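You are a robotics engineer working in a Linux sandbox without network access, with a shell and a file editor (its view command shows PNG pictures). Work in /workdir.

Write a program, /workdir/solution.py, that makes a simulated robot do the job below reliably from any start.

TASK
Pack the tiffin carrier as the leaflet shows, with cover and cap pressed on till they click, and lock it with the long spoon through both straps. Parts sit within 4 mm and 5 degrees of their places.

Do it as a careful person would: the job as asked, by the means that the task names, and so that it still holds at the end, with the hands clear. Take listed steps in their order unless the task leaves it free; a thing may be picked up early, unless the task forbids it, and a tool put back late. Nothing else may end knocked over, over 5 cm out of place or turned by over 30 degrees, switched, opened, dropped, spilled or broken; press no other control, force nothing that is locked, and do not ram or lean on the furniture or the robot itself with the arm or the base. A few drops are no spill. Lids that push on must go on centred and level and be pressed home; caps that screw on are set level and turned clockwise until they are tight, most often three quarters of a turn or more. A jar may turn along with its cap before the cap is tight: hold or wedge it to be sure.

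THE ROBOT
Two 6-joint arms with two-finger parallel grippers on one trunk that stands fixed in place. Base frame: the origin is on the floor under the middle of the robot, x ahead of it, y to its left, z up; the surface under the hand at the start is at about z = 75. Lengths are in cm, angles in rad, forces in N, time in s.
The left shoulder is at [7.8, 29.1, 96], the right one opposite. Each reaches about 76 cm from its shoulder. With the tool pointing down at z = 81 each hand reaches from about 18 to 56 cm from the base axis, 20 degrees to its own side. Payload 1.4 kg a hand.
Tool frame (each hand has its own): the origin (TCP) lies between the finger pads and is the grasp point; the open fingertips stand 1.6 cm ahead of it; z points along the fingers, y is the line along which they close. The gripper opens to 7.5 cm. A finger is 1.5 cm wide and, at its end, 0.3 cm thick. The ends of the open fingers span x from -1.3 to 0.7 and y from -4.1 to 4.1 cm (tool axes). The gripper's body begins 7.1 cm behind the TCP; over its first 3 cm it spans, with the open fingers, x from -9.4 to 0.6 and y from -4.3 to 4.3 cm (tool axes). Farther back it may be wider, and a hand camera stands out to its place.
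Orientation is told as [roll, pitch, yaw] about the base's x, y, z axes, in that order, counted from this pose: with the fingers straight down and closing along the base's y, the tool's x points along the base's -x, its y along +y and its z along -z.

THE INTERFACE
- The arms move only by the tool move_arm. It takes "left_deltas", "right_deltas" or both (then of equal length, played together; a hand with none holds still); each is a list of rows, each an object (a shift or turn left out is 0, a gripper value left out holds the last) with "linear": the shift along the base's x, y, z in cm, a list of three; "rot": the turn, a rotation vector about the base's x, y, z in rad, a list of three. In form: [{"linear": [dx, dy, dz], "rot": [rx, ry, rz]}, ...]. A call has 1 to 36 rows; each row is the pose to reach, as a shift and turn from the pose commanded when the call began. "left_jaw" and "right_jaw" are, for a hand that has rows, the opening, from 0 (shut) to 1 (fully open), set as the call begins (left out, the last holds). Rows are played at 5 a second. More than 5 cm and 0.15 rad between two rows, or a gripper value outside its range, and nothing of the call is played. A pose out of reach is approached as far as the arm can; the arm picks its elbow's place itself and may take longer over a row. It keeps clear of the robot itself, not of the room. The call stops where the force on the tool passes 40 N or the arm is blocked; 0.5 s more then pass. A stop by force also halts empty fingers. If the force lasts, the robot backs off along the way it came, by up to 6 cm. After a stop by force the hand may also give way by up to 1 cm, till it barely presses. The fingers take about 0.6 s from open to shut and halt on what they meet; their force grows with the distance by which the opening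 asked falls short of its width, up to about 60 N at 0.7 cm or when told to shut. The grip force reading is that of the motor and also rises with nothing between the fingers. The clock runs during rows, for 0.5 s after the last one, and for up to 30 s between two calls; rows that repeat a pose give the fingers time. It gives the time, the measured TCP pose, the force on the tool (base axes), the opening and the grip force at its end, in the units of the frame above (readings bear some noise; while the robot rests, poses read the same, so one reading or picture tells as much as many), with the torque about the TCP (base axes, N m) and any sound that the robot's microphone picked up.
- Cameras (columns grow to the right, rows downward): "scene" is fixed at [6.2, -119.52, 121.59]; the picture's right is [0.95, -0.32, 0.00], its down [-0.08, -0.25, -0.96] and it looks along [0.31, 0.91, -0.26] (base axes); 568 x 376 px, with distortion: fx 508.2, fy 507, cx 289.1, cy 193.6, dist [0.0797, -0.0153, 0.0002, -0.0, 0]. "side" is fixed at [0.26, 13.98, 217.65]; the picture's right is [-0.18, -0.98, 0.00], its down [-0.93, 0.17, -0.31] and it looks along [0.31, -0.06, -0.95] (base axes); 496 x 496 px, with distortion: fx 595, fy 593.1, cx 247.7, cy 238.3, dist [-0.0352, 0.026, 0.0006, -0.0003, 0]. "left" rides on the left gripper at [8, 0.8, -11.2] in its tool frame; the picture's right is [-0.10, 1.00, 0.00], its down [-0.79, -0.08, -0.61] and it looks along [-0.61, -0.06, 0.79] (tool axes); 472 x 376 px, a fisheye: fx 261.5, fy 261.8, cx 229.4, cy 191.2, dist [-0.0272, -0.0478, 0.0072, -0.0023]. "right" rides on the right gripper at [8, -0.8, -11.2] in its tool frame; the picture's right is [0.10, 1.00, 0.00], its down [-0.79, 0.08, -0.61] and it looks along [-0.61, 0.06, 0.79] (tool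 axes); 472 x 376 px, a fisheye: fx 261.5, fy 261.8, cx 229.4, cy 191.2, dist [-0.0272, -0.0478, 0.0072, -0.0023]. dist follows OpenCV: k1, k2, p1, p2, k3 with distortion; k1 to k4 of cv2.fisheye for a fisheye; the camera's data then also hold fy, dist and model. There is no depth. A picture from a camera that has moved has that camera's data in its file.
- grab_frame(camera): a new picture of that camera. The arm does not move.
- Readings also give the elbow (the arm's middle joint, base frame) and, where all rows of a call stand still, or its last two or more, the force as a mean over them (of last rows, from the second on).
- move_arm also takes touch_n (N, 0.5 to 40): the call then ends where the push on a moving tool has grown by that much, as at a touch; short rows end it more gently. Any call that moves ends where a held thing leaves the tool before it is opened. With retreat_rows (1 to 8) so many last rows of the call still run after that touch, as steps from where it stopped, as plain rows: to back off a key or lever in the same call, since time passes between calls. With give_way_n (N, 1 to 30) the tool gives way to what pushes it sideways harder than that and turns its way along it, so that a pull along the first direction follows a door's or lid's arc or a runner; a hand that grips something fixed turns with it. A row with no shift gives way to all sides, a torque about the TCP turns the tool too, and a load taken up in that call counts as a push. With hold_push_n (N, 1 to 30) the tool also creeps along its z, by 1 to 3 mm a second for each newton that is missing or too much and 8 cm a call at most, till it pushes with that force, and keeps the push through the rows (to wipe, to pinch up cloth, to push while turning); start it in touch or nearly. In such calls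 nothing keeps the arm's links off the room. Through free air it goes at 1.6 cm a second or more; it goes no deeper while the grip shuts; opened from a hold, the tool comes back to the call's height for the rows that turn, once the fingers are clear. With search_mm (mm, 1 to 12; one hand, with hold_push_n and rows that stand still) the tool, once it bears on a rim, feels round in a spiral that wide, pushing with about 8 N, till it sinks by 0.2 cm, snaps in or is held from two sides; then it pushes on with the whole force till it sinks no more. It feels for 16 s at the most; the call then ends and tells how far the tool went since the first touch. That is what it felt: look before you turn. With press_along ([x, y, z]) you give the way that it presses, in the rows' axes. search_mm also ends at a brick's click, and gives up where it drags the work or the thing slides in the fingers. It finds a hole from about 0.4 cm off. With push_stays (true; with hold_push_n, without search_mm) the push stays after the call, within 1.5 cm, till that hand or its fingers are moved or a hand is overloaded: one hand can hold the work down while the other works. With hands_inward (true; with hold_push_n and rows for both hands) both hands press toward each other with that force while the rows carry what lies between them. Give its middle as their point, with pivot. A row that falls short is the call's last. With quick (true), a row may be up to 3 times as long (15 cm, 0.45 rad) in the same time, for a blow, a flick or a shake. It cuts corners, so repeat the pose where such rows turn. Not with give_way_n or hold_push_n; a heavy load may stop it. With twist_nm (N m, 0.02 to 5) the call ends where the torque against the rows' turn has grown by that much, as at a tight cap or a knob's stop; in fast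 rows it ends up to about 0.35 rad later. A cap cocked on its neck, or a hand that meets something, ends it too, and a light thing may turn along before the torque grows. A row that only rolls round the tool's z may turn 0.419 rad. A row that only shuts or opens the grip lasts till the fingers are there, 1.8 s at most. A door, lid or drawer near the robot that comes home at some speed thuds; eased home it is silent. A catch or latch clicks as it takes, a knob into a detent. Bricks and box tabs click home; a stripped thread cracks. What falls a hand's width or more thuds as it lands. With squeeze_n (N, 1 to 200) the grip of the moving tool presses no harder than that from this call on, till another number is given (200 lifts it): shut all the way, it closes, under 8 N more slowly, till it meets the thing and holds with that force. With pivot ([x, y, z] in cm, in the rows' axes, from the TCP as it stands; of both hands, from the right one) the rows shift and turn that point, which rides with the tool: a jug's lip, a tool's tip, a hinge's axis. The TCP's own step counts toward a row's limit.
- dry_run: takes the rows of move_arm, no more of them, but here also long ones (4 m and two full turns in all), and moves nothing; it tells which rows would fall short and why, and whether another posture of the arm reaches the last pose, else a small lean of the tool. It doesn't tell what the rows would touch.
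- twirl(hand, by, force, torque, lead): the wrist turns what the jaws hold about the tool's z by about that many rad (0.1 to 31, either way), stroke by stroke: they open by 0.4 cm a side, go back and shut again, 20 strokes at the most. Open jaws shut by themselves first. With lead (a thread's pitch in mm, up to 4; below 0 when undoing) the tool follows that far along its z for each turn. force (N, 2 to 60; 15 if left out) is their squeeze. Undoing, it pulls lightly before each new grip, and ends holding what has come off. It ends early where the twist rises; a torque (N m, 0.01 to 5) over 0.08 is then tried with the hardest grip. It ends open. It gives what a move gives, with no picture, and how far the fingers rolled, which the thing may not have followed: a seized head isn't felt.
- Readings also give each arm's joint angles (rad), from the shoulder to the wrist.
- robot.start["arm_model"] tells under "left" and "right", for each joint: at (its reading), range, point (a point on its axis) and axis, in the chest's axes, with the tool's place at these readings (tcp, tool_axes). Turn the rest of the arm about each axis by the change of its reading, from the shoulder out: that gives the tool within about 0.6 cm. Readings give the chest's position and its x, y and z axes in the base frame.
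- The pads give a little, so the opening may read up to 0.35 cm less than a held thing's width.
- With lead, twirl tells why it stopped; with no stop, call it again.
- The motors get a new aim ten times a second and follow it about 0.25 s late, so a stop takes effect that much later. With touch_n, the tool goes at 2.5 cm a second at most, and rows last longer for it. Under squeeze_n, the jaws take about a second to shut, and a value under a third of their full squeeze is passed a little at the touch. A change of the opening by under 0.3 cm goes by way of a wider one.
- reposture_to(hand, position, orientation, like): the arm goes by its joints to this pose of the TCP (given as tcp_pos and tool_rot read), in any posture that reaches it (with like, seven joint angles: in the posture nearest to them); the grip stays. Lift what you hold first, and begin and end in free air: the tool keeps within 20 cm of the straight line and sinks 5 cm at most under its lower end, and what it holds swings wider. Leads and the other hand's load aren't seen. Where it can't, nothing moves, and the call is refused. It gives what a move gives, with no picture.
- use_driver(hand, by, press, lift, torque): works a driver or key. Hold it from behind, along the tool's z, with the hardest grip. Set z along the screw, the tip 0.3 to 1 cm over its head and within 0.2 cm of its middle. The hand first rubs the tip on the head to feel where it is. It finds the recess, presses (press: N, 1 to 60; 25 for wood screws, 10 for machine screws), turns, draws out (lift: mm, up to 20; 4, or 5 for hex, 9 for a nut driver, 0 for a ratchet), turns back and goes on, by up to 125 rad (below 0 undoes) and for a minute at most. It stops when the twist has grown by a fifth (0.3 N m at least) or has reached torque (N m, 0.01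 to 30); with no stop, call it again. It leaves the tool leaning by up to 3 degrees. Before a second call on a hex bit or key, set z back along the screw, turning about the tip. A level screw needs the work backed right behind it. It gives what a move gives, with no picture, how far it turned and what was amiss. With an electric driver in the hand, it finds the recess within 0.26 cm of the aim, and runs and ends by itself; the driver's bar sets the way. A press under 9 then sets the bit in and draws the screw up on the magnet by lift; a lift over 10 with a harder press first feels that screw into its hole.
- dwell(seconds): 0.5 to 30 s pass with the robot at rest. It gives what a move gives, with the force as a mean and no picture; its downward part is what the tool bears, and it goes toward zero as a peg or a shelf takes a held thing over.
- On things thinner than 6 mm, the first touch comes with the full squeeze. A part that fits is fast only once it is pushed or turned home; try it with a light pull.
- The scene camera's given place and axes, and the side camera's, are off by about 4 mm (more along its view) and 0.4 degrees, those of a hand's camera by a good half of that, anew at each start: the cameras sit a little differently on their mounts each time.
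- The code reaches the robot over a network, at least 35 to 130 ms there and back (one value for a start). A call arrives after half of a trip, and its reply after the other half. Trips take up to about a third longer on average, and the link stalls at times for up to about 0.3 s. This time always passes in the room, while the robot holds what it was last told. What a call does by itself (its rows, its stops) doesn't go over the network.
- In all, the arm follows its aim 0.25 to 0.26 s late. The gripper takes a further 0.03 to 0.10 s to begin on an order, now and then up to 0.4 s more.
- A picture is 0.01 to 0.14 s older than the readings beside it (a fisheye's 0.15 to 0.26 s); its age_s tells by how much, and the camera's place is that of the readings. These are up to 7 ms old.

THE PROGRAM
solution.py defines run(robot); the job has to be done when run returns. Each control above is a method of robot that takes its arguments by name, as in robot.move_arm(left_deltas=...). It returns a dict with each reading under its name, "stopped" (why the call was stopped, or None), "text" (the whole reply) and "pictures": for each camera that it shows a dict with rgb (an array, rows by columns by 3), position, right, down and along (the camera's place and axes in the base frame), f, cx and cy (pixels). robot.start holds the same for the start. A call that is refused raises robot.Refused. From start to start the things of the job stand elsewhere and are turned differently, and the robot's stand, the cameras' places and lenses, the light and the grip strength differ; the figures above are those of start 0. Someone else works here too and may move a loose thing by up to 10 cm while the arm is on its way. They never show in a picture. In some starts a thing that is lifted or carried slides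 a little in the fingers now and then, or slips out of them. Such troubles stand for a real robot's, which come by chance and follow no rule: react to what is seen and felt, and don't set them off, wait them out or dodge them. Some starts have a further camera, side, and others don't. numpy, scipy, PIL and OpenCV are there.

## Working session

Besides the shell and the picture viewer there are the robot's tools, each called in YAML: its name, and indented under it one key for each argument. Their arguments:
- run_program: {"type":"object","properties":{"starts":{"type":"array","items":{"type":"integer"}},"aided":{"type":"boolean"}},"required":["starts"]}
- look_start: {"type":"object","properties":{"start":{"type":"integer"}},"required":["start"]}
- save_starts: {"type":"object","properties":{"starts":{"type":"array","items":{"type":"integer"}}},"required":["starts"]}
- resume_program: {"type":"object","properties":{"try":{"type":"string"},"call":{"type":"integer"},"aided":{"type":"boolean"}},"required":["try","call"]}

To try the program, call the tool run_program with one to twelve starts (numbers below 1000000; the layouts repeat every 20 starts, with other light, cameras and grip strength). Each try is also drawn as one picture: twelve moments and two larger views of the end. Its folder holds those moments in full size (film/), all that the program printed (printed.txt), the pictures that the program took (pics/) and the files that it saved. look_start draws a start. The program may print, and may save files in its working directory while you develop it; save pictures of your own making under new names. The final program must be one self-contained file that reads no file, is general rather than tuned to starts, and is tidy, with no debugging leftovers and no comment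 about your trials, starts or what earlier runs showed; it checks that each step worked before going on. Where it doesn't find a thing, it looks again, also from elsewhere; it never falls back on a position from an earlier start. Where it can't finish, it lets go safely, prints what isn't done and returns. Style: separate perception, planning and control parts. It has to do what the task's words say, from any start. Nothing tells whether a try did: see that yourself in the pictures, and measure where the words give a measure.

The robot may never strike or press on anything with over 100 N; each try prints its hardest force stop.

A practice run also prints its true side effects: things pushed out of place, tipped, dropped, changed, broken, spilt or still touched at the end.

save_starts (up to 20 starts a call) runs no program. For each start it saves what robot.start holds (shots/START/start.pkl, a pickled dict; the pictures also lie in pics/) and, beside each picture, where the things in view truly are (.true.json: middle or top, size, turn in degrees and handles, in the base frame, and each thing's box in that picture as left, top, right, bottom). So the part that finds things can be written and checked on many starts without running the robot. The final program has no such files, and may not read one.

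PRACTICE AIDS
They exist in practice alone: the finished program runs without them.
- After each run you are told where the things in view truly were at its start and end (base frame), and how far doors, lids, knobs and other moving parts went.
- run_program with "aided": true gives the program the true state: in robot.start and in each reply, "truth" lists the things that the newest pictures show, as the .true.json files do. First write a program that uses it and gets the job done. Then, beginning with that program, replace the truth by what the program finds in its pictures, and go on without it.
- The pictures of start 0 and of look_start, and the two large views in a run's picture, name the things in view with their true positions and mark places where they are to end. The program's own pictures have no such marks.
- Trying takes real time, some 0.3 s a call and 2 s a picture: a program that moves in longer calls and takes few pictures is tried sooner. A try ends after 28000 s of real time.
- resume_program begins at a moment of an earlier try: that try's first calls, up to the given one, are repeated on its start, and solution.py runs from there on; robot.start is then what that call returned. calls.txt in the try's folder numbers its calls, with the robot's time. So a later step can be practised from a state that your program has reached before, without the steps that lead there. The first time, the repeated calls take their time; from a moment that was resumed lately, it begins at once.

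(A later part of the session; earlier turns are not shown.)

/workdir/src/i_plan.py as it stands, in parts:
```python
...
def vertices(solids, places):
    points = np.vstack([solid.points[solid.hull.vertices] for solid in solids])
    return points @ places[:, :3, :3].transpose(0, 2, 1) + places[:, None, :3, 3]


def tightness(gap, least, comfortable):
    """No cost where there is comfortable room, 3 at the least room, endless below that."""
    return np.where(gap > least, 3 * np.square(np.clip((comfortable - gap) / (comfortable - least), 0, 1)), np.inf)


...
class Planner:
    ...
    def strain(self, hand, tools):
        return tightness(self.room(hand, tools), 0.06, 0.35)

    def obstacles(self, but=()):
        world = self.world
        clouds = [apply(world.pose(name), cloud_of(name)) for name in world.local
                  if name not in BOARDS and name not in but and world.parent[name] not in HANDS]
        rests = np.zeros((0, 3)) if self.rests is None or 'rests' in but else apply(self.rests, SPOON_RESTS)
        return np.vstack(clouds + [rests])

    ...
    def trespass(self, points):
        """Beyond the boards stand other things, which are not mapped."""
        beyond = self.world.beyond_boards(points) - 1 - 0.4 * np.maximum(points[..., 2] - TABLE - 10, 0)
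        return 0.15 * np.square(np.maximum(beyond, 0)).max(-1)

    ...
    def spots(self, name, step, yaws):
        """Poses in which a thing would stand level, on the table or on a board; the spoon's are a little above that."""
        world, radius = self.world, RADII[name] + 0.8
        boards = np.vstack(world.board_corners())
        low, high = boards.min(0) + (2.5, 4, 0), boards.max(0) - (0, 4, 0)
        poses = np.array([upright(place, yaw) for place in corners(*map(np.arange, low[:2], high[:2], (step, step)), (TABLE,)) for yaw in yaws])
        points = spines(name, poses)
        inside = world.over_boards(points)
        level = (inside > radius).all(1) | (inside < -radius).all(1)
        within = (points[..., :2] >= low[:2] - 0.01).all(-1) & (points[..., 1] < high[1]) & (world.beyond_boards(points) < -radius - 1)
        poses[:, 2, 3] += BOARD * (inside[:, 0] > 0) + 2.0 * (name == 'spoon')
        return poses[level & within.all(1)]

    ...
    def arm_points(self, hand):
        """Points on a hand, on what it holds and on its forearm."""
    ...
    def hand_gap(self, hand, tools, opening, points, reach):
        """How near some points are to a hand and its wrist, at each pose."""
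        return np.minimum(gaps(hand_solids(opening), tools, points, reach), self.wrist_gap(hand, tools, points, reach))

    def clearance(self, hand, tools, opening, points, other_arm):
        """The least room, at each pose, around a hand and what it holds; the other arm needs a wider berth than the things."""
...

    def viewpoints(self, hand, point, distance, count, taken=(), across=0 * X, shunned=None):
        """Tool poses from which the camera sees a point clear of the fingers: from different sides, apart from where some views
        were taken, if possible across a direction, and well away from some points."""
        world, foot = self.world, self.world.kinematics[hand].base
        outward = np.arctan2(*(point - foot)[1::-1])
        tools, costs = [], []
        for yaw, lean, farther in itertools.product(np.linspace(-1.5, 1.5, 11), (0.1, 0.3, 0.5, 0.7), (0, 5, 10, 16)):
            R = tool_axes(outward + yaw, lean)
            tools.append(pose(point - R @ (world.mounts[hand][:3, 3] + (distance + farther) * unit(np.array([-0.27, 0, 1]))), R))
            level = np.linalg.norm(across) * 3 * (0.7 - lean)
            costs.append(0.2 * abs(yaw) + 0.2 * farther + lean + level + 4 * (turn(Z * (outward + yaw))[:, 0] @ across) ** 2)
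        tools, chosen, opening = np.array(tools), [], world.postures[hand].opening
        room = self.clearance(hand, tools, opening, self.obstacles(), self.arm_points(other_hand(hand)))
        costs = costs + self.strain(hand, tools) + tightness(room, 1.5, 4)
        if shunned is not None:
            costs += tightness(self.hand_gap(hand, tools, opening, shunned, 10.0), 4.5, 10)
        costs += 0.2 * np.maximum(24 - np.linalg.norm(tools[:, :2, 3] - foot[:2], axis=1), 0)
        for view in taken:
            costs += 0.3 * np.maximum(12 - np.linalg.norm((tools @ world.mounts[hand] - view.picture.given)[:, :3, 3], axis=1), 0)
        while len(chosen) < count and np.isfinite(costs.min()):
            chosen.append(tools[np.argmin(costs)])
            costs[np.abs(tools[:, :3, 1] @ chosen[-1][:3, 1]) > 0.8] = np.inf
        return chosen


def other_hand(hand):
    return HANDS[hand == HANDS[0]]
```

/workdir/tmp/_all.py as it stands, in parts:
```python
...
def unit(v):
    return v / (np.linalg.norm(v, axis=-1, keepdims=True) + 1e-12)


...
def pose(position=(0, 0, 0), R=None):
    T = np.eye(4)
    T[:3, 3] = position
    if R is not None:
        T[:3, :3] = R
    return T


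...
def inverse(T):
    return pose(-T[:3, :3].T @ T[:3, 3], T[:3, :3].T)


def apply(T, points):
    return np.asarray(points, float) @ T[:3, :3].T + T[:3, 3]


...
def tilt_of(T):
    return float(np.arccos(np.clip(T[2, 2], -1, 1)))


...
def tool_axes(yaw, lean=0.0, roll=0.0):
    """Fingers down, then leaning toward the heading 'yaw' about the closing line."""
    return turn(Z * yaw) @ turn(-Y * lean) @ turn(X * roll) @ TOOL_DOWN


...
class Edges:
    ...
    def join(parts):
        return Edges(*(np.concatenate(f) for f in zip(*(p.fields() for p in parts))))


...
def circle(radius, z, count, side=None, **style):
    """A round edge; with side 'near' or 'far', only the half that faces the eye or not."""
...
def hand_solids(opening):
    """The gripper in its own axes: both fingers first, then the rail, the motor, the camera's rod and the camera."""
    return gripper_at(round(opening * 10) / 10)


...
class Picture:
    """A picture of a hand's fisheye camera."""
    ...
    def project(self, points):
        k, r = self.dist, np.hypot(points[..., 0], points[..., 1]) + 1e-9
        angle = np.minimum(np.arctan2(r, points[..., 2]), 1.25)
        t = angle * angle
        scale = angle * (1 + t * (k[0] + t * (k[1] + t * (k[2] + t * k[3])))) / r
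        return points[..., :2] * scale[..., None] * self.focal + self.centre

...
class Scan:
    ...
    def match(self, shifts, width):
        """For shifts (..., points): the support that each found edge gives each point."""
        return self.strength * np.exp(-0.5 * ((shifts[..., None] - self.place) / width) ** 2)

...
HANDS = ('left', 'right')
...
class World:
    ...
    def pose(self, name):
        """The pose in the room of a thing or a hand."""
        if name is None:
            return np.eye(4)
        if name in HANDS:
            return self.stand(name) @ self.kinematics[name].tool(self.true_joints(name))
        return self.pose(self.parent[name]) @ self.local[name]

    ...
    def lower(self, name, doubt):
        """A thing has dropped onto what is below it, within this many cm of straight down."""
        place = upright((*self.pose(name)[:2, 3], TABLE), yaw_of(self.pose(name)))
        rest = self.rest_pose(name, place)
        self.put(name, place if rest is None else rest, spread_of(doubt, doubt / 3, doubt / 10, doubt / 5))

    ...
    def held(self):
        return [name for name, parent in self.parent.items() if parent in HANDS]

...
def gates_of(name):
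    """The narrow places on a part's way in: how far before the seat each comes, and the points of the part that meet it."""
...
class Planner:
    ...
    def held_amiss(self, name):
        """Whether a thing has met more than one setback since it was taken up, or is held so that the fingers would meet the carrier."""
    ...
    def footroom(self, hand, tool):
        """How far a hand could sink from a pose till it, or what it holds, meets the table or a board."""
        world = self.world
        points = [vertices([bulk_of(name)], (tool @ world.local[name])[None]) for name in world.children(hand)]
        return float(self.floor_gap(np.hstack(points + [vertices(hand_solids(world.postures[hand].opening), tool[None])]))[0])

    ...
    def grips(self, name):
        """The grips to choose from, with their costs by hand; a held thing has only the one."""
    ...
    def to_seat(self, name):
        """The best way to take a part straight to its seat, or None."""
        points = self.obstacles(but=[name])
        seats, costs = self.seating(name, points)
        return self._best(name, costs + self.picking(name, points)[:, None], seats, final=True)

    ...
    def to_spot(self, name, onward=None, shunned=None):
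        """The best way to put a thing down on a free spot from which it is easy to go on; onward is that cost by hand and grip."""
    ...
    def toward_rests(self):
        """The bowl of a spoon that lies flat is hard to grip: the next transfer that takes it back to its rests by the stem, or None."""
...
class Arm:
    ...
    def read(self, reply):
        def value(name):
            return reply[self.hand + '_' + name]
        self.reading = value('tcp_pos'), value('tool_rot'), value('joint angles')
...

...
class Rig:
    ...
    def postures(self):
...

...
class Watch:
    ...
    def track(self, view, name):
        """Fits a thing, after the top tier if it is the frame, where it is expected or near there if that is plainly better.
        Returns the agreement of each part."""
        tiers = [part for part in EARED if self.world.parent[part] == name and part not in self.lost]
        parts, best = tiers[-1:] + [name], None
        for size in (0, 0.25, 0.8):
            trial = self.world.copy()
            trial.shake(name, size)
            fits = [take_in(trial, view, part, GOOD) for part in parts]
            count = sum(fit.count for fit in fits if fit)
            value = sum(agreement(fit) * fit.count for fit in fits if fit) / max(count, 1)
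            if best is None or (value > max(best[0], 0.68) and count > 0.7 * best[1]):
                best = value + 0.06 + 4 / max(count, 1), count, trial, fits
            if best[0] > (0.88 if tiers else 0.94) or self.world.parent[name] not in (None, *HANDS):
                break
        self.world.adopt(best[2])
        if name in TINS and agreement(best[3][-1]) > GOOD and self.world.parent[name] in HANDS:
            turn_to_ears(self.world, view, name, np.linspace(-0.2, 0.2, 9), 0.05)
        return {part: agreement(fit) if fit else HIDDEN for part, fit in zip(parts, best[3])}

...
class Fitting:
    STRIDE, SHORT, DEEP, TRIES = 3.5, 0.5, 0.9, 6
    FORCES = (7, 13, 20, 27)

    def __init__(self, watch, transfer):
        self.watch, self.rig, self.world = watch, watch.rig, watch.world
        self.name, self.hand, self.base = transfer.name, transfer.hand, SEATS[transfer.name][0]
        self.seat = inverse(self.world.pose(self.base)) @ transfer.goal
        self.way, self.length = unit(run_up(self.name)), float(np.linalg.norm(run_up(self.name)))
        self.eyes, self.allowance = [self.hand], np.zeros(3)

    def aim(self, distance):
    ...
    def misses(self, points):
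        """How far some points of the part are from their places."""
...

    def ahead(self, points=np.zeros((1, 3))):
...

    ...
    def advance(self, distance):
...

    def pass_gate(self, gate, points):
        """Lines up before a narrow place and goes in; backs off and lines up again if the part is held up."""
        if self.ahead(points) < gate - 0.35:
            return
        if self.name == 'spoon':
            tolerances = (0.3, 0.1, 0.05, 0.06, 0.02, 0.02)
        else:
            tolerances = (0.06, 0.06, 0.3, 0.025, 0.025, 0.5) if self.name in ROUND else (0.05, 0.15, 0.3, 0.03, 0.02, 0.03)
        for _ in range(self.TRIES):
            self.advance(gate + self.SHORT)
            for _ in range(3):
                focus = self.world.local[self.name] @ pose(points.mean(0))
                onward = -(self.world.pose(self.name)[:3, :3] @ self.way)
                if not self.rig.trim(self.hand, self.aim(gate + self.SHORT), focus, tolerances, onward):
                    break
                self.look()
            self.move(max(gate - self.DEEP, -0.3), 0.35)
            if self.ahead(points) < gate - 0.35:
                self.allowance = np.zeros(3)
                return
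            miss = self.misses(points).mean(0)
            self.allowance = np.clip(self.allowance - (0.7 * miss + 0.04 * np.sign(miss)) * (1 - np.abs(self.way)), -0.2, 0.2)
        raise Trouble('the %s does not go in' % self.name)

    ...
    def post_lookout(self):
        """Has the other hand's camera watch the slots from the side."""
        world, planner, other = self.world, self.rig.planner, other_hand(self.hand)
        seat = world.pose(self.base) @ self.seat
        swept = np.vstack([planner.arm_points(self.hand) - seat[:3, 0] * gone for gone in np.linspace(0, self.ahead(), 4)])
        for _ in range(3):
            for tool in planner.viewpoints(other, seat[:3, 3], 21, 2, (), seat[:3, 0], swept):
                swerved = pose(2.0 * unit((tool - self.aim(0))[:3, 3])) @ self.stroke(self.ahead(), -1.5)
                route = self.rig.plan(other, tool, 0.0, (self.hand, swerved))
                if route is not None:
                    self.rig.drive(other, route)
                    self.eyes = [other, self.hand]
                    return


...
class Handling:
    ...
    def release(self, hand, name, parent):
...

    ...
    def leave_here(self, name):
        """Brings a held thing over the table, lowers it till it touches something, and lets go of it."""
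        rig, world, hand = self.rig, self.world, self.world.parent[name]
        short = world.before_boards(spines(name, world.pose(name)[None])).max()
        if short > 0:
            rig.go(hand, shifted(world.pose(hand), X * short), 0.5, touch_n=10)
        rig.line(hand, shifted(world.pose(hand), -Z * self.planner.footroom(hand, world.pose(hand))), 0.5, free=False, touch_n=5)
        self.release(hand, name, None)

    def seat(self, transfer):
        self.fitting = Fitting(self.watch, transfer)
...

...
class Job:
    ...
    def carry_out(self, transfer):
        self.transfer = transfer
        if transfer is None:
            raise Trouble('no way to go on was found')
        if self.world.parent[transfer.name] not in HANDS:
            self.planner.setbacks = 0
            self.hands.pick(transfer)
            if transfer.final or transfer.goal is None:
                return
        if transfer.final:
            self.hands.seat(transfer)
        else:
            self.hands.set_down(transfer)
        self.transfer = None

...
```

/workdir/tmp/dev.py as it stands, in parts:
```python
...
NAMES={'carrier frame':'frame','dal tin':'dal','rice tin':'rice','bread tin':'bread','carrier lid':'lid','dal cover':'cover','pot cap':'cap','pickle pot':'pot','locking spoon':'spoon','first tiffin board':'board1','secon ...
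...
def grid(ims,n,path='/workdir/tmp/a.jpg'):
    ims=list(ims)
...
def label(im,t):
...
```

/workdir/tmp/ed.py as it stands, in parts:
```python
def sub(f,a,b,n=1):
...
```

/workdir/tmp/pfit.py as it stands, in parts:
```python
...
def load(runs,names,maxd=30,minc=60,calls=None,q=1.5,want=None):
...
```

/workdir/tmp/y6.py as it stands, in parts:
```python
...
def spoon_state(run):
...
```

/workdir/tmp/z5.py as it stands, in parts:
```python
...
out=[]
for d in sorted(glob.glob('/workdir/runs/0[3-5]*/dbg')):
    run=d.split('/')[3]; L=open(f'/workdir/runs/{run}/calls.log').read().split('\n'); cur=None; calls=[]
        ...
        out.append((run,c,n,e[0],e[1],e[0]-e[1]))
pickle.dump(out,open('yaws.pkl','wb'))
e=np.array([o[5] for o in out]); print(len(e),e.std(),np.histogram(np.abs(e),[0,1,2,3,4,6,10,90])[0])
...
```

```bash
cd /workdir/tmp; export OMP_NUM_THREADS=1 OPENBLAS_NUM_THREADS=1; cat > y7.py <<'E'
from dev import *
import harness
ims=[]
for c in (371,372,379,380,383,384):
    h,data,fits,poses,C,things,po=pickle.load(open(f'/workdir/runs/053_start97/dbg/{c:03d}.pkl','rb')); pic=Picture(h,data)
    k=4; im=cv2.resize(np.clip(pic.raw*1.3,0,255).astype(np.uint8),None,fx=k,fy=k,interpolation=cv2.INTER_CUBIC)
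    if 'spoon' in fits:
        for p in pic.project(apply(inverse(C)@poses['spoon'],fits['spoon'][1])): cv2.circle(im,tuple(int(v) for v in np.rint((p+.5)*k-.5)),2,(0,255,0),-1)
    px=pic.project(apply(inverse(C)@poses['spoon'],X*2)); im=np.pad(im,((400,400),(400,400),(0,0))); x,y=((px*k)+400).astype(int); r=400
    ims.append(label(cv2.resize(im[y-r:y+r,x-r:x+r][::-1,::-1],(600,600)),str(c)+h))
    tr={NAMES.get(t['name']):t for t in things or []}; print(c,tr.get('spoon',{}).get('centre'),tr.get('spoon',{}).get('tilt'),np.degrees(tilt_of(poses['spoon'])))
grid(ims[::2]+ims[1::2],3)
job,_=pickle.load(open('/workdir/runs/053_start97/ck/393.pkl','rb')); P=job.planner; W=job.world
print(P.setbacks,P.held_amiss('spoon'),P.to_seat('spoon'),P.to_spot('spoon'),P.toward_rests(),len(P.barred),P.grips('spoon')[0], P.footroom('right',W.pose('right')))
t=P.to_spot('spoon'); print(t and (t.goal[:3,3],t.cost))
E
python y7.py; sed -n 1,100p ../src/h_grips.py
```

```text
371 [51.8, -12.3, 88.3] 1 0.8266230566668435
372 [51.8, -12.3, 88.3] 1 0.6664513874595882
379 [51.8, -12.4, 88.3] 1 9.061424394417772
380 [51.8, -12.4, 88.3] 1 9.860160329032698
383 [51.9, -12.0, 88.4] 10 0.5141416158118904
384 [51.9, -12.0, 88.4] 10 21.36835642200377
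1 False None None None 0 [[[ 0.89 -0.12 -0.45  7.37]
  [-0.28 -0.91 -0.31  1.11]
  [-0.37  0.39 -0.84  0.41]
  [ 0.    0.    0.    1.  ]]] 10.611391435305134
None


# ======================================================================================
# Planning 1: where the parts belong, how they can be gripped, and what room they take.
# ======================================================================================

WIDTHS = {'frame': 0.3, 'cover': 2 * KNOB_RADIUS, 'cap': 2 * CAP_RADIUS, 'pot': 2 * POT_RADIUS, 'lid': 0.78,
          'spoon': 2 * BOWL_RADII[1], **{tin: 0.3 for tin in TINS}}
MASSES = {'frame': 0.35, 'dal': 0.21, 'cover': 0.02, 'rice': 0.19, 'bread': 0.1, 'pot': 0.03, 'cap': 0.01, 'lid': 0.08, 'spoon': 0.03}
GRIP_SPARE, RELEASE_SPARE = 2.0, 1.0
TIN_MOUTH = np.vstack([ring(4.5, z, 110) for z in (2.2, 3.1)] + [ring(radius, TIN_HEIGHT, 110) for radius in np.arange(4.5, 6.1, 0.25)])
SPOON_RESTS = corners((-5.7, 4.6), np.linspace(-1.6, 1.6, 5), (-0.2, -0.8))


def grip_at(point, heading, lean, tip, roll=0.0):
    """The tool's pose with its pads on a point and its fingertips at a height."""
    R = tool_axes(heading, lean, roll)
    height = tip + 1.6 * np.cos(lean) + 0.7 * abs(np.sin(lean)) + 2 * abs(np.sin(roll))
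    return pose(point + R[:, 2] * (height - point[2]) / R[2, 2], R)


@functools.lru_cache(None)
def grips_of(name):
    """Tool poses in the thing's axes, and a cost for how much less sure each grip is."""
    leans, sides, grips = (0.0, 0.15, 0.3, 0.45, 0.6, 0.75), (np.pi / 2, -np.pi / 2), []
    if name in TINS:
        for side, off, way, lean in itertools.product(sides, (-0.35, -0.17, 0, 0.17, 0.35), sides, leans):
            wall = turn(Z * (side + off)) @ (4.62, 0, 3.3)
            grips.append((grip_at(wall, side + off + way, lean, 2.5), abs(off) + 3 * (lean - 0.3) ** 2))
    elif name in ROUND:
        height, tips = {'cover': (1.0, (0.58,)), 'cap': (0.6, (0.22, 0.4)), 'pot': (1.9, (1.2, 1.6))}[name]
        for heading, lean, tip in itertools.product(np.arange(24) * np.pi / 12, (-0.15,) + leans, tips):
            grips.append((grip_at(Z * height, heading, lean, tip), 4 * (lean - 0.2) ** 2 + 3 * (tip - tips[0])))
    elif name == 'lid':
        grips = [(grip_at(Z * LID_BAR, way, lean, 2.2), 3 * (lean - 0.2) ** 2) for way in sides for lean in leans]
    elif name == 'frame':
        for x, way, lean in itertools.product((1, -1), sides, leans + (0.9,)):
            grips.append((grip_at(np.array([x * np.mean(STRAP_FACES), 0, 12.8]), way, lean, 11.6), 3 * (lean - 0.3) ** 2))
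    else:
        for way, off, lean, (roll, tip) in itertools.product((np.pi, 0), (0, 0.3, -0.3, 0.55, -0.55), leans[1:],
                                                             ((0, -1.15), (0.15, -1.15), (-0.15, -1.15), (0, -0.6), (0, -0.33))):
            cost = 3 * abs(off) + 12 * abs(roll) + (3 * (lean - 0.45) ** 2 if tip < -1 else 2 + 6 * (tip + 0.6) + 3 * lean)
            grips.append((grip_at(BOWL, way + off, lean, tip, roll), cost))
    return np.array([grip for grip, _ in grips]), np.array([cost for _, cost in grips])


def stem_grips(place):
    """The same for the stem of a spoon that lies anyhow; best low, and where it spans its rests."""
    grips, costs = [], []
    for x, way, lean, roll in itertools.product(np.arange(-6.5, 3.6, 1.4), (0, np.pi), (-0.3, 0, 0.3, 0.6), (0, 0.12, -0.12, 0.25, -0.25)):
        point = apply(place, X * x)
        for tip in (-0.6, -0.35, -0.15, 0.0, 0.15, 0.3):
            grips.append(grip_at(point, yaw_of(place) + way, lean, point[2] + tip - 2 * abs(roll), roll))
            costs.append(0.06 * (x - 1.5) ** 2 + 3 * (not -4 < x < 3) + 3 * lean ** 2 + 8 * abs(roll) + 5 * (tip + 0.6))
    return inverse(place) @ np.array(grips), np.array(costs)


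def odd_grips(name, place):
    """The same for a cap or pot in any attitude: across its width, or across the top of a cap that stands on edge."""
    axis, middle, grips = place[:3, 2], apply(place, Z * HEIGHTS[name] / 2), []
    top = middle + RADII[name] * unit(Z - axis * axis[2])
    for heading, lean in itertools.product(np.arctan2(axis[1], axis[0]) + np.arange(24) * np.pi / 12, np.arange(-0.6, 0.8, 0.15)):
        ahead, across = turn(Z * heading).T[:2]
        askew = abs(across @ axis)
        if askew < 0.3:
            for depth, off in itertools.product((0.1, 0.35, 0.7), (0, 0.3, -0.3, 0.6, -0.6)):
                grips.append((grip_at(middle + off * ahead, heading, lean, middle[2] - depth - RADII[name] * askew),
                              20 * askew ** 2 + 6 * off ** 2 + 6 * (0.7 - depth) * (1.1 - abs(axis[2]))))
        elif askew > 0.85 and name == 'cap' and abs(lean) < 0.4:
            for depth, off in itertools.product((0.25, 0.5, 0.8, 1.2), (0, 0.3, -0.3)):
                grips.append((grip_at(top + off * across, heading, lean, top[2] - depth), 10 * (1 - askew) + 3 * (1.2 - depth) + 3 * lean ** 2))
    grips, costs = inverse(place) @ np.array([grip for grip, _ in grips]), np.array([cost for _, cost in grips])
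    ups = np.array([tool_axes(0, lean, roll)[2] for lean in np.arange(-0.6, 0.8, 0.15) for roll in (-0.75, 0, 0.75)])
    return grips, costs + unsteadiness(name, np.arccos(np.clip((grips[:, 2, :3] @ ups.T).max(1), -1, 1))) / 2


def width_of(name, grip):
    """How wide a thing is between the fingers."""
    if name == 'spoon' and apply(grip, Z)[0] < BOWL[0] - BOWL_RADII[0]:
        return STEM_WIDTH
    return CAP_HEIGHT if name == 'cap' and abs(grip[2, 1]) > 0.7 else WIDTHS[name]


def unsteadiness(name, tilts):
    """A cost for letting go of a cap or pot that is tilted; it is 6 where it would no longer fall upright."""
    return 6 * np.square(tilts / np.arctan2(RADII[name], HEIGHTS[name] / 2))


def drag_of(name, places):
    """How far a tilted cap or pot has to be dragged on its lowest edge to turn upright between the fingers; not at all if it would fall so."""
    tilts = np.arccos(np.clip(places[..., 2:3, 2], -1, 1))
    return -unit(places[..., :3, 2] * (1, 1, 0)) * RADII[name] * (tilts - 0.4) * (unsteadiness(name, tilts) > 4.5)


@functools.lru_cache(None)
def cloud_of(name):
    """Points on those parts of a thing that a hand could run into."""
    if name == 'frame':
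        heights = np.linspace(0.6, STRAP_TOP, 19)
        return np.vstack([corners((5.65, -5.65), (-0.8, 0.8), heights), ring(PLATE_RADIUS, PLATE, 16)])
```

View /workdir/tmp/a.jpg

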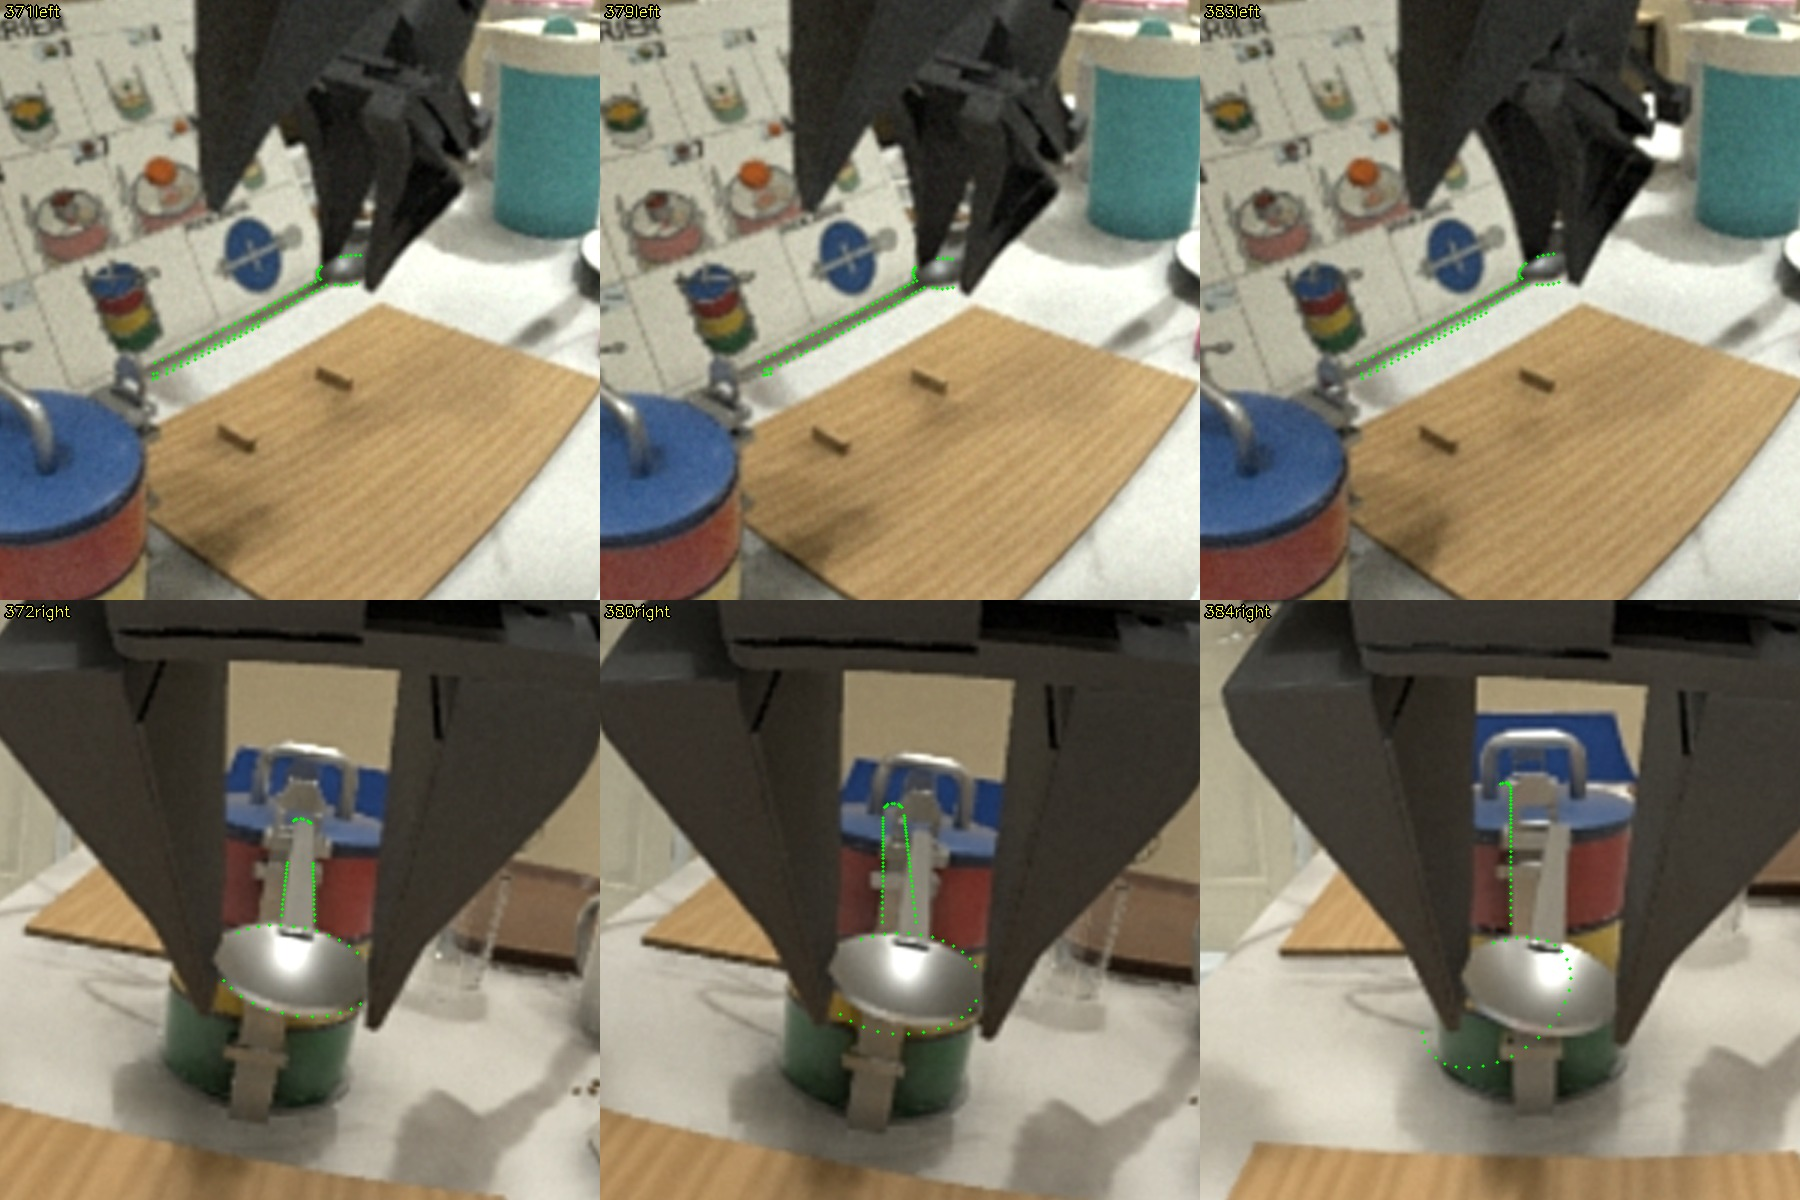

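```bash
cd /workdir; grep -E '^(371|372|379|380|383|384) look' runs/053_start97/calls.log | cut -c1-110; awk '/== pick cover/{p=1} /seated cover/{p=0} p' runs/053_start109/calls.log | grep -E '^ +cover|!!|==' | sed 's/ sd.*//; s/  */ /g' | paste - - - | cut -c1-200 | head -24; grep -c TROUBLE runs/053_start1*/calls.log | tr '\n' ' '; cd tmp; sed -i "s#runs/0\[3-5\]\*/dbg#runs/053*/dbg#; s#yaws.pkl#yaws53.pkl#" z5.py; python z5.py
```

```text
371 look l  spoon 0.91/91/1 lid 0.85/152/1 frame 0.87/140/1 board1 0.98/96/0 dal 0.62/115/1 rice 0.89/131/0 br
372 look r  spoon 0.95/61/3 lid 0.70/40/1 frame 0.83/130/1 board1 0.96/56/1 board2 0.91/21/0 dal 0.69/76/1 bre
379 look l  spoon* 0.94/78/7 lid 0.83/152/1 frame 0.82/138/0 board1 0.97/96/0 dal 0.58/116/0 rice 0.91/132/0 b
380 look r  spoon 0.71/85/12 lid 0.58/38/1 frame 0.82/116/3 board1 0.96/56/1 board2 0.91/20/0 dal 0.69/71/0 br
383 look l  spoon 0.92/91/2 lid 0.84/152/1 frame 0.83/138/1 board1 0.97/96/0 dal 0.58/113/0 rice 0.90/131/1 br
384 look r  spoon* 0.76/61/6 lid 0.78/33/1 frame 0.82/80/0 board1 0.97/58/2 dal 0.32/20/0 bread 0.59/35/2
== pick cover right 1.7 final	 cover [ 0.22 0.06 14.03 0.03 -0.72 -0.12]	 cover [ 0. 0.01 10.82 0.07 -0.17 0.46]
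 cover [-0.04 -0.12 8. -0.12 0.42 0.09]	 cover [ 0.01 0. 5.06 -0.09 0.48 -0.11]	 cover [-0.06 0.01 2.1 -0.14 0.44 -0.05]
 cover [-0.06 -0.04 2.08 -0.72 -0.82 0.46]	 cover [ 0.01 0.03 2.14 -0.2 -1.37 -0.09]	 cover [ 0.44 0.19 1.49 0.72 -2.63 0.22]
 cover [-0.33 -0.08 2.14 0.09 0.07 0.53]	 cover [-0.15 -0.13 2.11 0.84 -0.03 -0.84]	 cover [-0.15 -0.19 2.12 0.3 -0.19 0.11]
 cover [ 0.11 -0.24 1.58 -0.45 -0.81 -0.97]	 cover [-0.36 0.18 2.06 0.1 0.63 0.31]	 cover [-0.24 0.04 2.2 -0.58 0.07 -1.22]
 cover [-0.19 0.23 1.58 0.35 0.17 0.65]	 cover [-0.26 -0.08 2. 0.06 0.44 0.07]	 cover [-0.07 -0.23 2.06 0.71 0.79 -3.23]
 cover [ 0.03 -0.2 2.15 -0.38 -0.34 1.57]	 cover [ 0.02 -0.2 2.07 -0.5 -0.35 1.71]	 cover [ 0.35 -0.26 1.63 -0.14 -1.97 -0.43]
 cover [-0.17 0.14 2.22 0.08 -0.56 0.13]	 cover [-0.24 0.12 2.18 0.32 0.18 -1.71]	 cover [-0.24 0.11 2.12 -0.06 0.09 -0.57]
 cover [-0.23 0.09 2.12 -0.76 -0.16 0.62]	 cover [-0.08 0.2 1.6 0.36 -0.26 0.42]	 cover [-0.14 0.09 2.11 0.59 0.3 0.5 ]
 cover [-0.05 -0.17 2.29 0.4 0.33 -0.19]	 cover [-0.16 -0.17 2.2 0.2 0.7 0.42]	 cover [-0.1 -0.12 2.21 0.6 0.51 0.18]
 cover [-0.03 -0.25 1.6 -0.19 -0.28 0.29]	!! TROUBLE the cover does not go in	 cover [-0.09 -0.2 13.56 0.22 0.35 -0.2 ]
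 cover [-0.14 -0.08 10.56 0.07 0.82 -0.12]	 cover [-0.11 -0.05 7.65 0.18 0.65 -0.03]	 cover [-0.08 -0.03 4.98 0.21 0.45 -0.04]
 cover [-0.03 -0. 2.34 0.35 0.05 -0.04]	 cover [ 0.09 0.03 0.84 0.57 -0.33 0.05]	 cover [ 0.18 0.05 -0.05 0.49 -0.91 -0.01]
runs/053_start106/calls.log:2 runs/053_start109/calls.log:1 runs/053_start110/calls.log:0 runs/053_start111/calls.log:1 runs/053_start112/calls.log:1 runs/053_start113/calls.log:0 runs/053_start114/calls.log:1 runs/053_start115/calls.log:1 runs/053_start116/calls.log:0 runs/053_start118/calls.log:2 runs/053_start119/calls.log:1 186 0.5262129115557843 [169  17   0   0   0   0   0]
```

```bash
cd /workdir/tmp; export OMP_NUM_THREADS=1 OPENBLAS_NUM_THREADS=1; cat > y8.py <<'E'
from dev import *
for f in sorted(glob.glob('/workdir/runs/%s*/calls.log'%sys.argv[1])):
    seq={}
    for l in open(f):
        m=re.match(r'\s+(\w+) \[([^\]]*)\] sd',l)
        if m: seq.setdefault(m[1],[]).append(np.array(m[2].split(),float))
    for n,S in seq.items():
        S=np.array(S); a=S[:,0] if n=='spoon' else S[:,2]; out=[]
        for g,_ in gates_of(n):
            for i in range(1,len(S)-1):
                if a[i]<g+.2 and a[i-1]>g+.2 and a[i+1]>a[i]+.15 and a[i]>g-.45:
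                    k=[1,2] if n=='spoon' else [0,1]; out.append('%s>%s'%(S[i-1,k],S[i,k]))
        if out and n!='spoon': print(f.split('/')[3],n,' '.join(out)[:230])
E
python y8.py 053 | sed 's/  */ /g; s/\[ /[/g'
```

```text
053_start106 cap [0.08 -0.19]>[0.07 0.01] [-0. 0.02]>[0.12 -0.23]
053_start109 cover [0.01 0.03]>[0.44 0.19] [-0.15 -0.19]>[0.11 -0.24] [-0.24 0.04]>[-0.19 0.23] [0.02 -0.2 ]>[0.35 -0.26] [-0.23 0.09]>[-0.08 0.2 ] [-0.1 -0.12]>[-0.03 -0.25]
053_start109 pot [-0.04 -0.11]>[0.01 -0.05]
053_start109 cap [0.19 0.03]>[0.12 -0.12] [-0.03 0.02]>[0.05 0.07]
053_start110 bread [-0.02 0.02]>[0.09 -0.01] [-0.11 -0.03]>[0.02 0.33] [-0.13 -0.27]>[0.09 -0.03]
053_start111 dal [0.02 -0.14]>[0.2 -0.02]
053_start112 rice [-0.04 -0.04]>[0.22 -0.47] [-0.2 0.01]>[-0.23 -0.35] [0.03 0.19]>[0.35 -0.43] [-0.2 0.23]>[-0.16 -0.56]
053_start115 cap [0.07 0.08]>[0.37 0.02] [-0.21 -0.01]>[-0.06 0.12] [-0.14 -0.21]>[0.14 0.05] [-0.17 -0.15]>[0.12 -0.04] [-0.22 0.02]>[0.03 0.14]
053_start115 lid [0.1 0.04]>[0.22 0.05] [-0.2 -0.09]>[-0.15 -0.02]
053_start116 dal [-0.04 -0.08]>[-0.04 -0.48]
053_start116 cap [-0.21 -0.06]>[-0.06 0.02] [-0.12 -0.14]>[0.11 0.11] [-0.25 -0.17]>[-0.16 0.07] [-0.02 -0.23]>[0.12 -0.22] [-0.25 -0.05]>[-0.13 0.04]
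053_start116 lid [0.01 0.03]>[0.19 0.13] [-0. 0.01]>[0.16 -0.21] [-0.15 0.17]>[-0.13 -0.01]
053_start119 dal [-0.19 0.08]>[-0.2 0.08]
053_start119 lid [-0.04 0.12]>[0. -0.04]
```

```bash
cd /workdir/tmp; export OMP_NUM_THREADS=1 OPENBLAS_NUM_THREADS=1; cat > y9.py <<'E'
from y6 import *
for run in [d.split('/')[3] for d in sorted(glob.glob('/workdir/runs/053*/dbg')+glob.glob('/workdir/runs/041*/dbg'))]:
    try: job,F,hand=spoon_state(run)
    except Exception as e: print(run,'skip'); continue
    world=job.world; P=job.planner; seat=world.pose('frame')@F.seat; op=world.postures[hand].opening
    swept=np.vstack([P.arm_points(F.hand)-seat[:3,0]*g for g in np.linspace(0,F.ahead(),4)]); t=time.time()
    T=np.array(P.lookouts(hand,seat,swept) if hasattr(P,'lookouts') else P.viewpoints(hand,seat[:3,3],21,2,(),seat[:3,0],swept)); t=time.time()-t
    eye=apply(inverse(seat),(T@world.mounts[hand])[:,:3,3]); az=np.degrees(np.arctan2(eye[:,1],-eye[:,0])); el=np.degrees(np.arcsin(unit(eye)[:,2])); gap=P.hand_gap(hand,T,op,swept,10.)
    pan=np.array([apply(inverse(t_@world.mounts[hand]),seat[:3,3]) for t_ in T]); 
    print(run,' | '.join('az %3.0f el %.0f d %.0f gap %.1f pan %.1f tcp %s'%(a,e,np.linalg.norm(y),g,p[0]/p[2],t_[:3,3].round()) for a,e,y,g,p,t_ in list(zip(az,el,eye,gap,pan,T))[:int(sys.argv[1])]))
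E
python y9.py 1 | cut -c1-48 | paste - - ; cat > e.py <<'E'
from ed import sub
s=open('/workdir/src/i_plan.py').read()
a=s.index('    def viewpoints('); b=s.index('def other_hand')
sub('i_',s[a:b],'''    def vantages(self, hand, point, distance, leans, pans):
        """Tool poses from which the camera sees a point clear of the fingers, with their costs; the first lean is the best."""
        world, foot = self.world, self.world.kinematics[hand].base
        outward = np.arctan2(*(point - foot)[1::-1])
        tools, costs = [], []
        for yaw, lean, farther, pan in itertools.product(np.linspace(-1.5, 1.5, 11), leans, (0, 5, 10, 16), pans):
            R = tool_axes(outward + yaw, lean)
            tools.append(pose(point - R @ (world.mounts[hand][:3, 3] + (distance + farther) * unit(np.array([-0.27, pan, 1]))), R))
            costs.append(0.2 * abs(yaw) + 0.2 * farther + abs(lean - leans[0]) + 1.5 * abs(pan))
        tools = np.array(tools)
        room = self.clearance(hand, tools, world.postures[hand].opening, self.obstacles(), self.arm_points(other_hand(hand)))
        cramped = np.maximum(24 - np.linalg.norm(tools[:, :2, 3] - foot[:2], axis=1), 0)
        return tools, costs + self.strain(hand, tools) + tightness(room, 1.5, 4) + 0.2 * cramped

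    def viewpoints(self, hand, point, distance, count, taken=()):
        """Tool poses for looking at a point from different sides, apart from where some views were taken."""
        tools, costs = self.vantages(hand, point, distance, (0.1, 0.3, 0.5, 0.7), (0,))
        eyes = tools @ self.world.mounts[hand]
        for view in taken:
            costs += 0.3 * np.maximum(12 - np.linalg.norm((eyes - view.picture.given)[:, :3, 3], axis=1), 0)
        return varied(tools, costs, count)

    def lookouts(self, hand, seat, shunned):
        """Tool poses for watching the spoon go to its seat: well to the side of its line, to judge its height, and away from some points."""
        tools, costs = self.vantages(hand, seat[:3, 3], 21, (0.7, 0.5, 0.9), (0, 0.4, -0.4))
        aside, opening = unit((inverse(seat) @ tools @ self.world.mounts[hand])[:, :3, 3])[:, 1], self.world.postures[hand].opening
        costs += tightness(self.hand_gap(hand, tools, opening, shunned, 10.0), 4.5, 10) + self.trespass(vertices(hand_solids(opening), tools))
        return varied(tools, costs + 12 * (1 - np.abs(aside)) ** 2, 2)


def varied(tools, costs, count):
    """The cheapest few of some tool poses that differ in heading."""
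    chosen = []
    while len(chosen) < count and np.isfinite(costs.min()):
        chosen.append(tools[np.argmin(costs)])
        costs = np.where(np.abs(tools[:, :3, 1] @ chosen[-1][:3, 1]) > 0.8, np.inf, costs)
    return chosen


''')
sub('i_',"+ 2.0 * (name == 'spoon')","+ 3.2 * (name == 'spoon')")
sub('n_',"planner.viewpoints(other, seat[:3, 3], 21, 2, (), seat[:3, 0], swept)","planner.lookouts(other, seat, swept)")
sub('m_',"not in (None, *HANDS):","not in (None, view.hand):")
sub('n_','''    STRIDE, SHORT, DEEP, TRIES = 3.5, 0.5, 0.9, 6
    FORCES = (7, 13, 20, 27)
''','''    STRIDE, SHORT, DEEP, NUDGES = 3.5, 0.5, 0.9, 6
    RISES, FORCES = (0, 0, 0.2, 0.36, -0.2, -0.36), (7, 13, 20, 27)
''')
sub('n_','''backs off and lines up again if the part is held up."""''','''backs off and lines up again if the part is held up.
        The spoon's height is the hardest to judge, so it is tried higher and lower too."""''')
sub('n_','''        for _ in range(self.TRIES):
            self.advance(gate + self.SHORT)
''','''        seat = self.seat
        for rise in self.RISES:
            self.seat = seat @ pose(Z * rise * (self.name == 'spoon'))
            self.advance(gate + self.SHORT)
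''')
sub('n_','''            miss = self.misses(points).mean(0)
            self.allowance = np.clip(self.allowance - (0.7 * miss + 0.04 * np.sign(miss)) * (1 - np.abs(self.way)), -0.2, 0.2)
''','''            self.allowance = np.clip(self.allowance - 0.5 * self.misses(points).mean(0) * (1 - np.abs(self.way)), -0.17, 0.17)
''')
sub('n_','range(self.TRIES)','range(self.NUDGES)')
sub('p_','''        if transfer is None:
            self.planner.barred = []
''','''        if transfer is None:
            if name in self.world.held() and not self.planner.barred:
                self.hands.leave_here(name)
            self.planner.barred = []
''')
sub('o_','''free=False, touch_n=5)
        self.release(hand, name, None)
''','''free=False, touch_n=5)
        self.release(hand, name, None)
        world.lower(name, 0.5)
''')
E
python e.py; python y9.py 2 | cut -c1-150
```

```text
041_start60 skip	041_start61 skip
041_start62 skip	041_start63 skip
041_start65 skip	041_start66 skip
041_start67 skip	041_start68 skip
041_start69 skip	041_start70 skip
041_start71 skip	053_start106 az  34 el 35 d 31 gap 6.4 pan 0.0 t
053_start109 az  13 el 35 d 37 gap 10.0 pan 0.0 	053_start110 az  16 el 35 d 37 gap 9.1 pan 0.0 t
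053_start111 az -45 el 35 d 31 gap 6.6 pan 0.0 t	053_start112 az -31 el 35 d 37 gap 7.9 pan 0.0 t
053_start113 az  29 el 35 d 31 gap 6.1 pan 0.0 t	053_start114 az  18 el 35 d 37 gap 10.0 pan 0.0 
053_start115 az  10 el 35 d 37 gap 10.0 pan 0.0 	053_start116 az -12 el 35 d 37 gap 8.7 pan 0.0 t
053_start118 az  11 el 35 d 37 gap 10.0 pan 0.0 	053_start119 az -47 el 35 d 31 gap 7.4 pan 0.0 t
053_start97 az -57 el 35 d 31 gap 6.8 pan 0.0 tc	
041_start60 skip
041_start61 skip
041_start62 skip
041_start63 skip
041_start65 skip
041_start66 skip
041_start67 skip
041_start68 skip
041_start69 skip
041_start70 skip
041_start71 skip
053_start106 az  57 el 22 d 26 gap 5.5 pan -0.4 tcp [45.  1. 98.] | az -46 el 22 d 31 gap 7.5 pan -0.4 tcp [22.  5. 99.]
053_start109 az -33 el 22 d 37 gap 7.1 pan -0.4 tcp [ 33.   3. 102.] | az  30 el 23 d 31 gap 9.2 pan 0.0 tcp [ 49.   2. 100.]
053_start110 az  39 el 22 d 26 gap 5.6 pan -0.4 tcp [52. -3. 98.] | az -28 el 32 d 37 gap 8.0 pan -0.4 tcp [ 33.   3. 105.]
053_start111 az -57 el 22 d 26 gap 7.4 pan -0.4 tcp [32.  8. 98.] | az -51 el 22 d 31 gap 8.3 pan 0.5 tcp [22.  4. 99.]
053_start112 az  43 el 21 d 26 gap 6.1 pan -0.4 tcp [51. 12. 98.] | az -49 el 23 d 31 gap 5.6 pan 0.0 tcp [ 29.   7. 100.]
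053_start113 az  51 el 21 d 26 gap 5.0 pan -0.4 tcp [49.  3. 98.] | az -52 el 22 d 31 gap 5.7 pan -0.4 tcp [ 26.   5. 100.]
053_start114 az  41 el 22 d 31 gap 7.7 pan -0.4 tcp [48.  3. 99.] | az -45 el 21 d 37 gap 5.9 pan -0.4 tcp [ 21.   2. 102.]
053_start115 az  33 el 22 d 31 gap 7.3 pan -0.4 tcp [53.  8. 99.] | az -36 el 22 d 37 gap 9.5 pan -0.4 tcp [ 30.   8. 102.]
053_start116 az -41 el 22 d 37 gap 8.6 pan -0.4 tcp [ 32.  10. 102.] | az  28 el 21 d 31 gap 8.9 pan -0.4 tcp [ 55.  12. 100.]
053_start118 az  34 el 22 d 31 gap 7.4 pan -0.4 tcp [51.  9. 99.] | az -35 el 22 d 37 gap 10.0 pan -0.4 tcp [ 28.  10. 102.]
053_start119 az -64 el 24 d 31 gap 8.1 pan 0.0 tcp [ 23.   7. 100.] | az -36 el 22 d 26 gap 7.4 pan 0.5 tcp [25.  7. 98.]
053_start97 az -69 el 22 d 26 gap 7.2 pan -0.4 tcp [43. 10. 98.] | az -46 el 22 d 26 gap 7.8 pan 0.5 tcp [39.  5. 98.]
```

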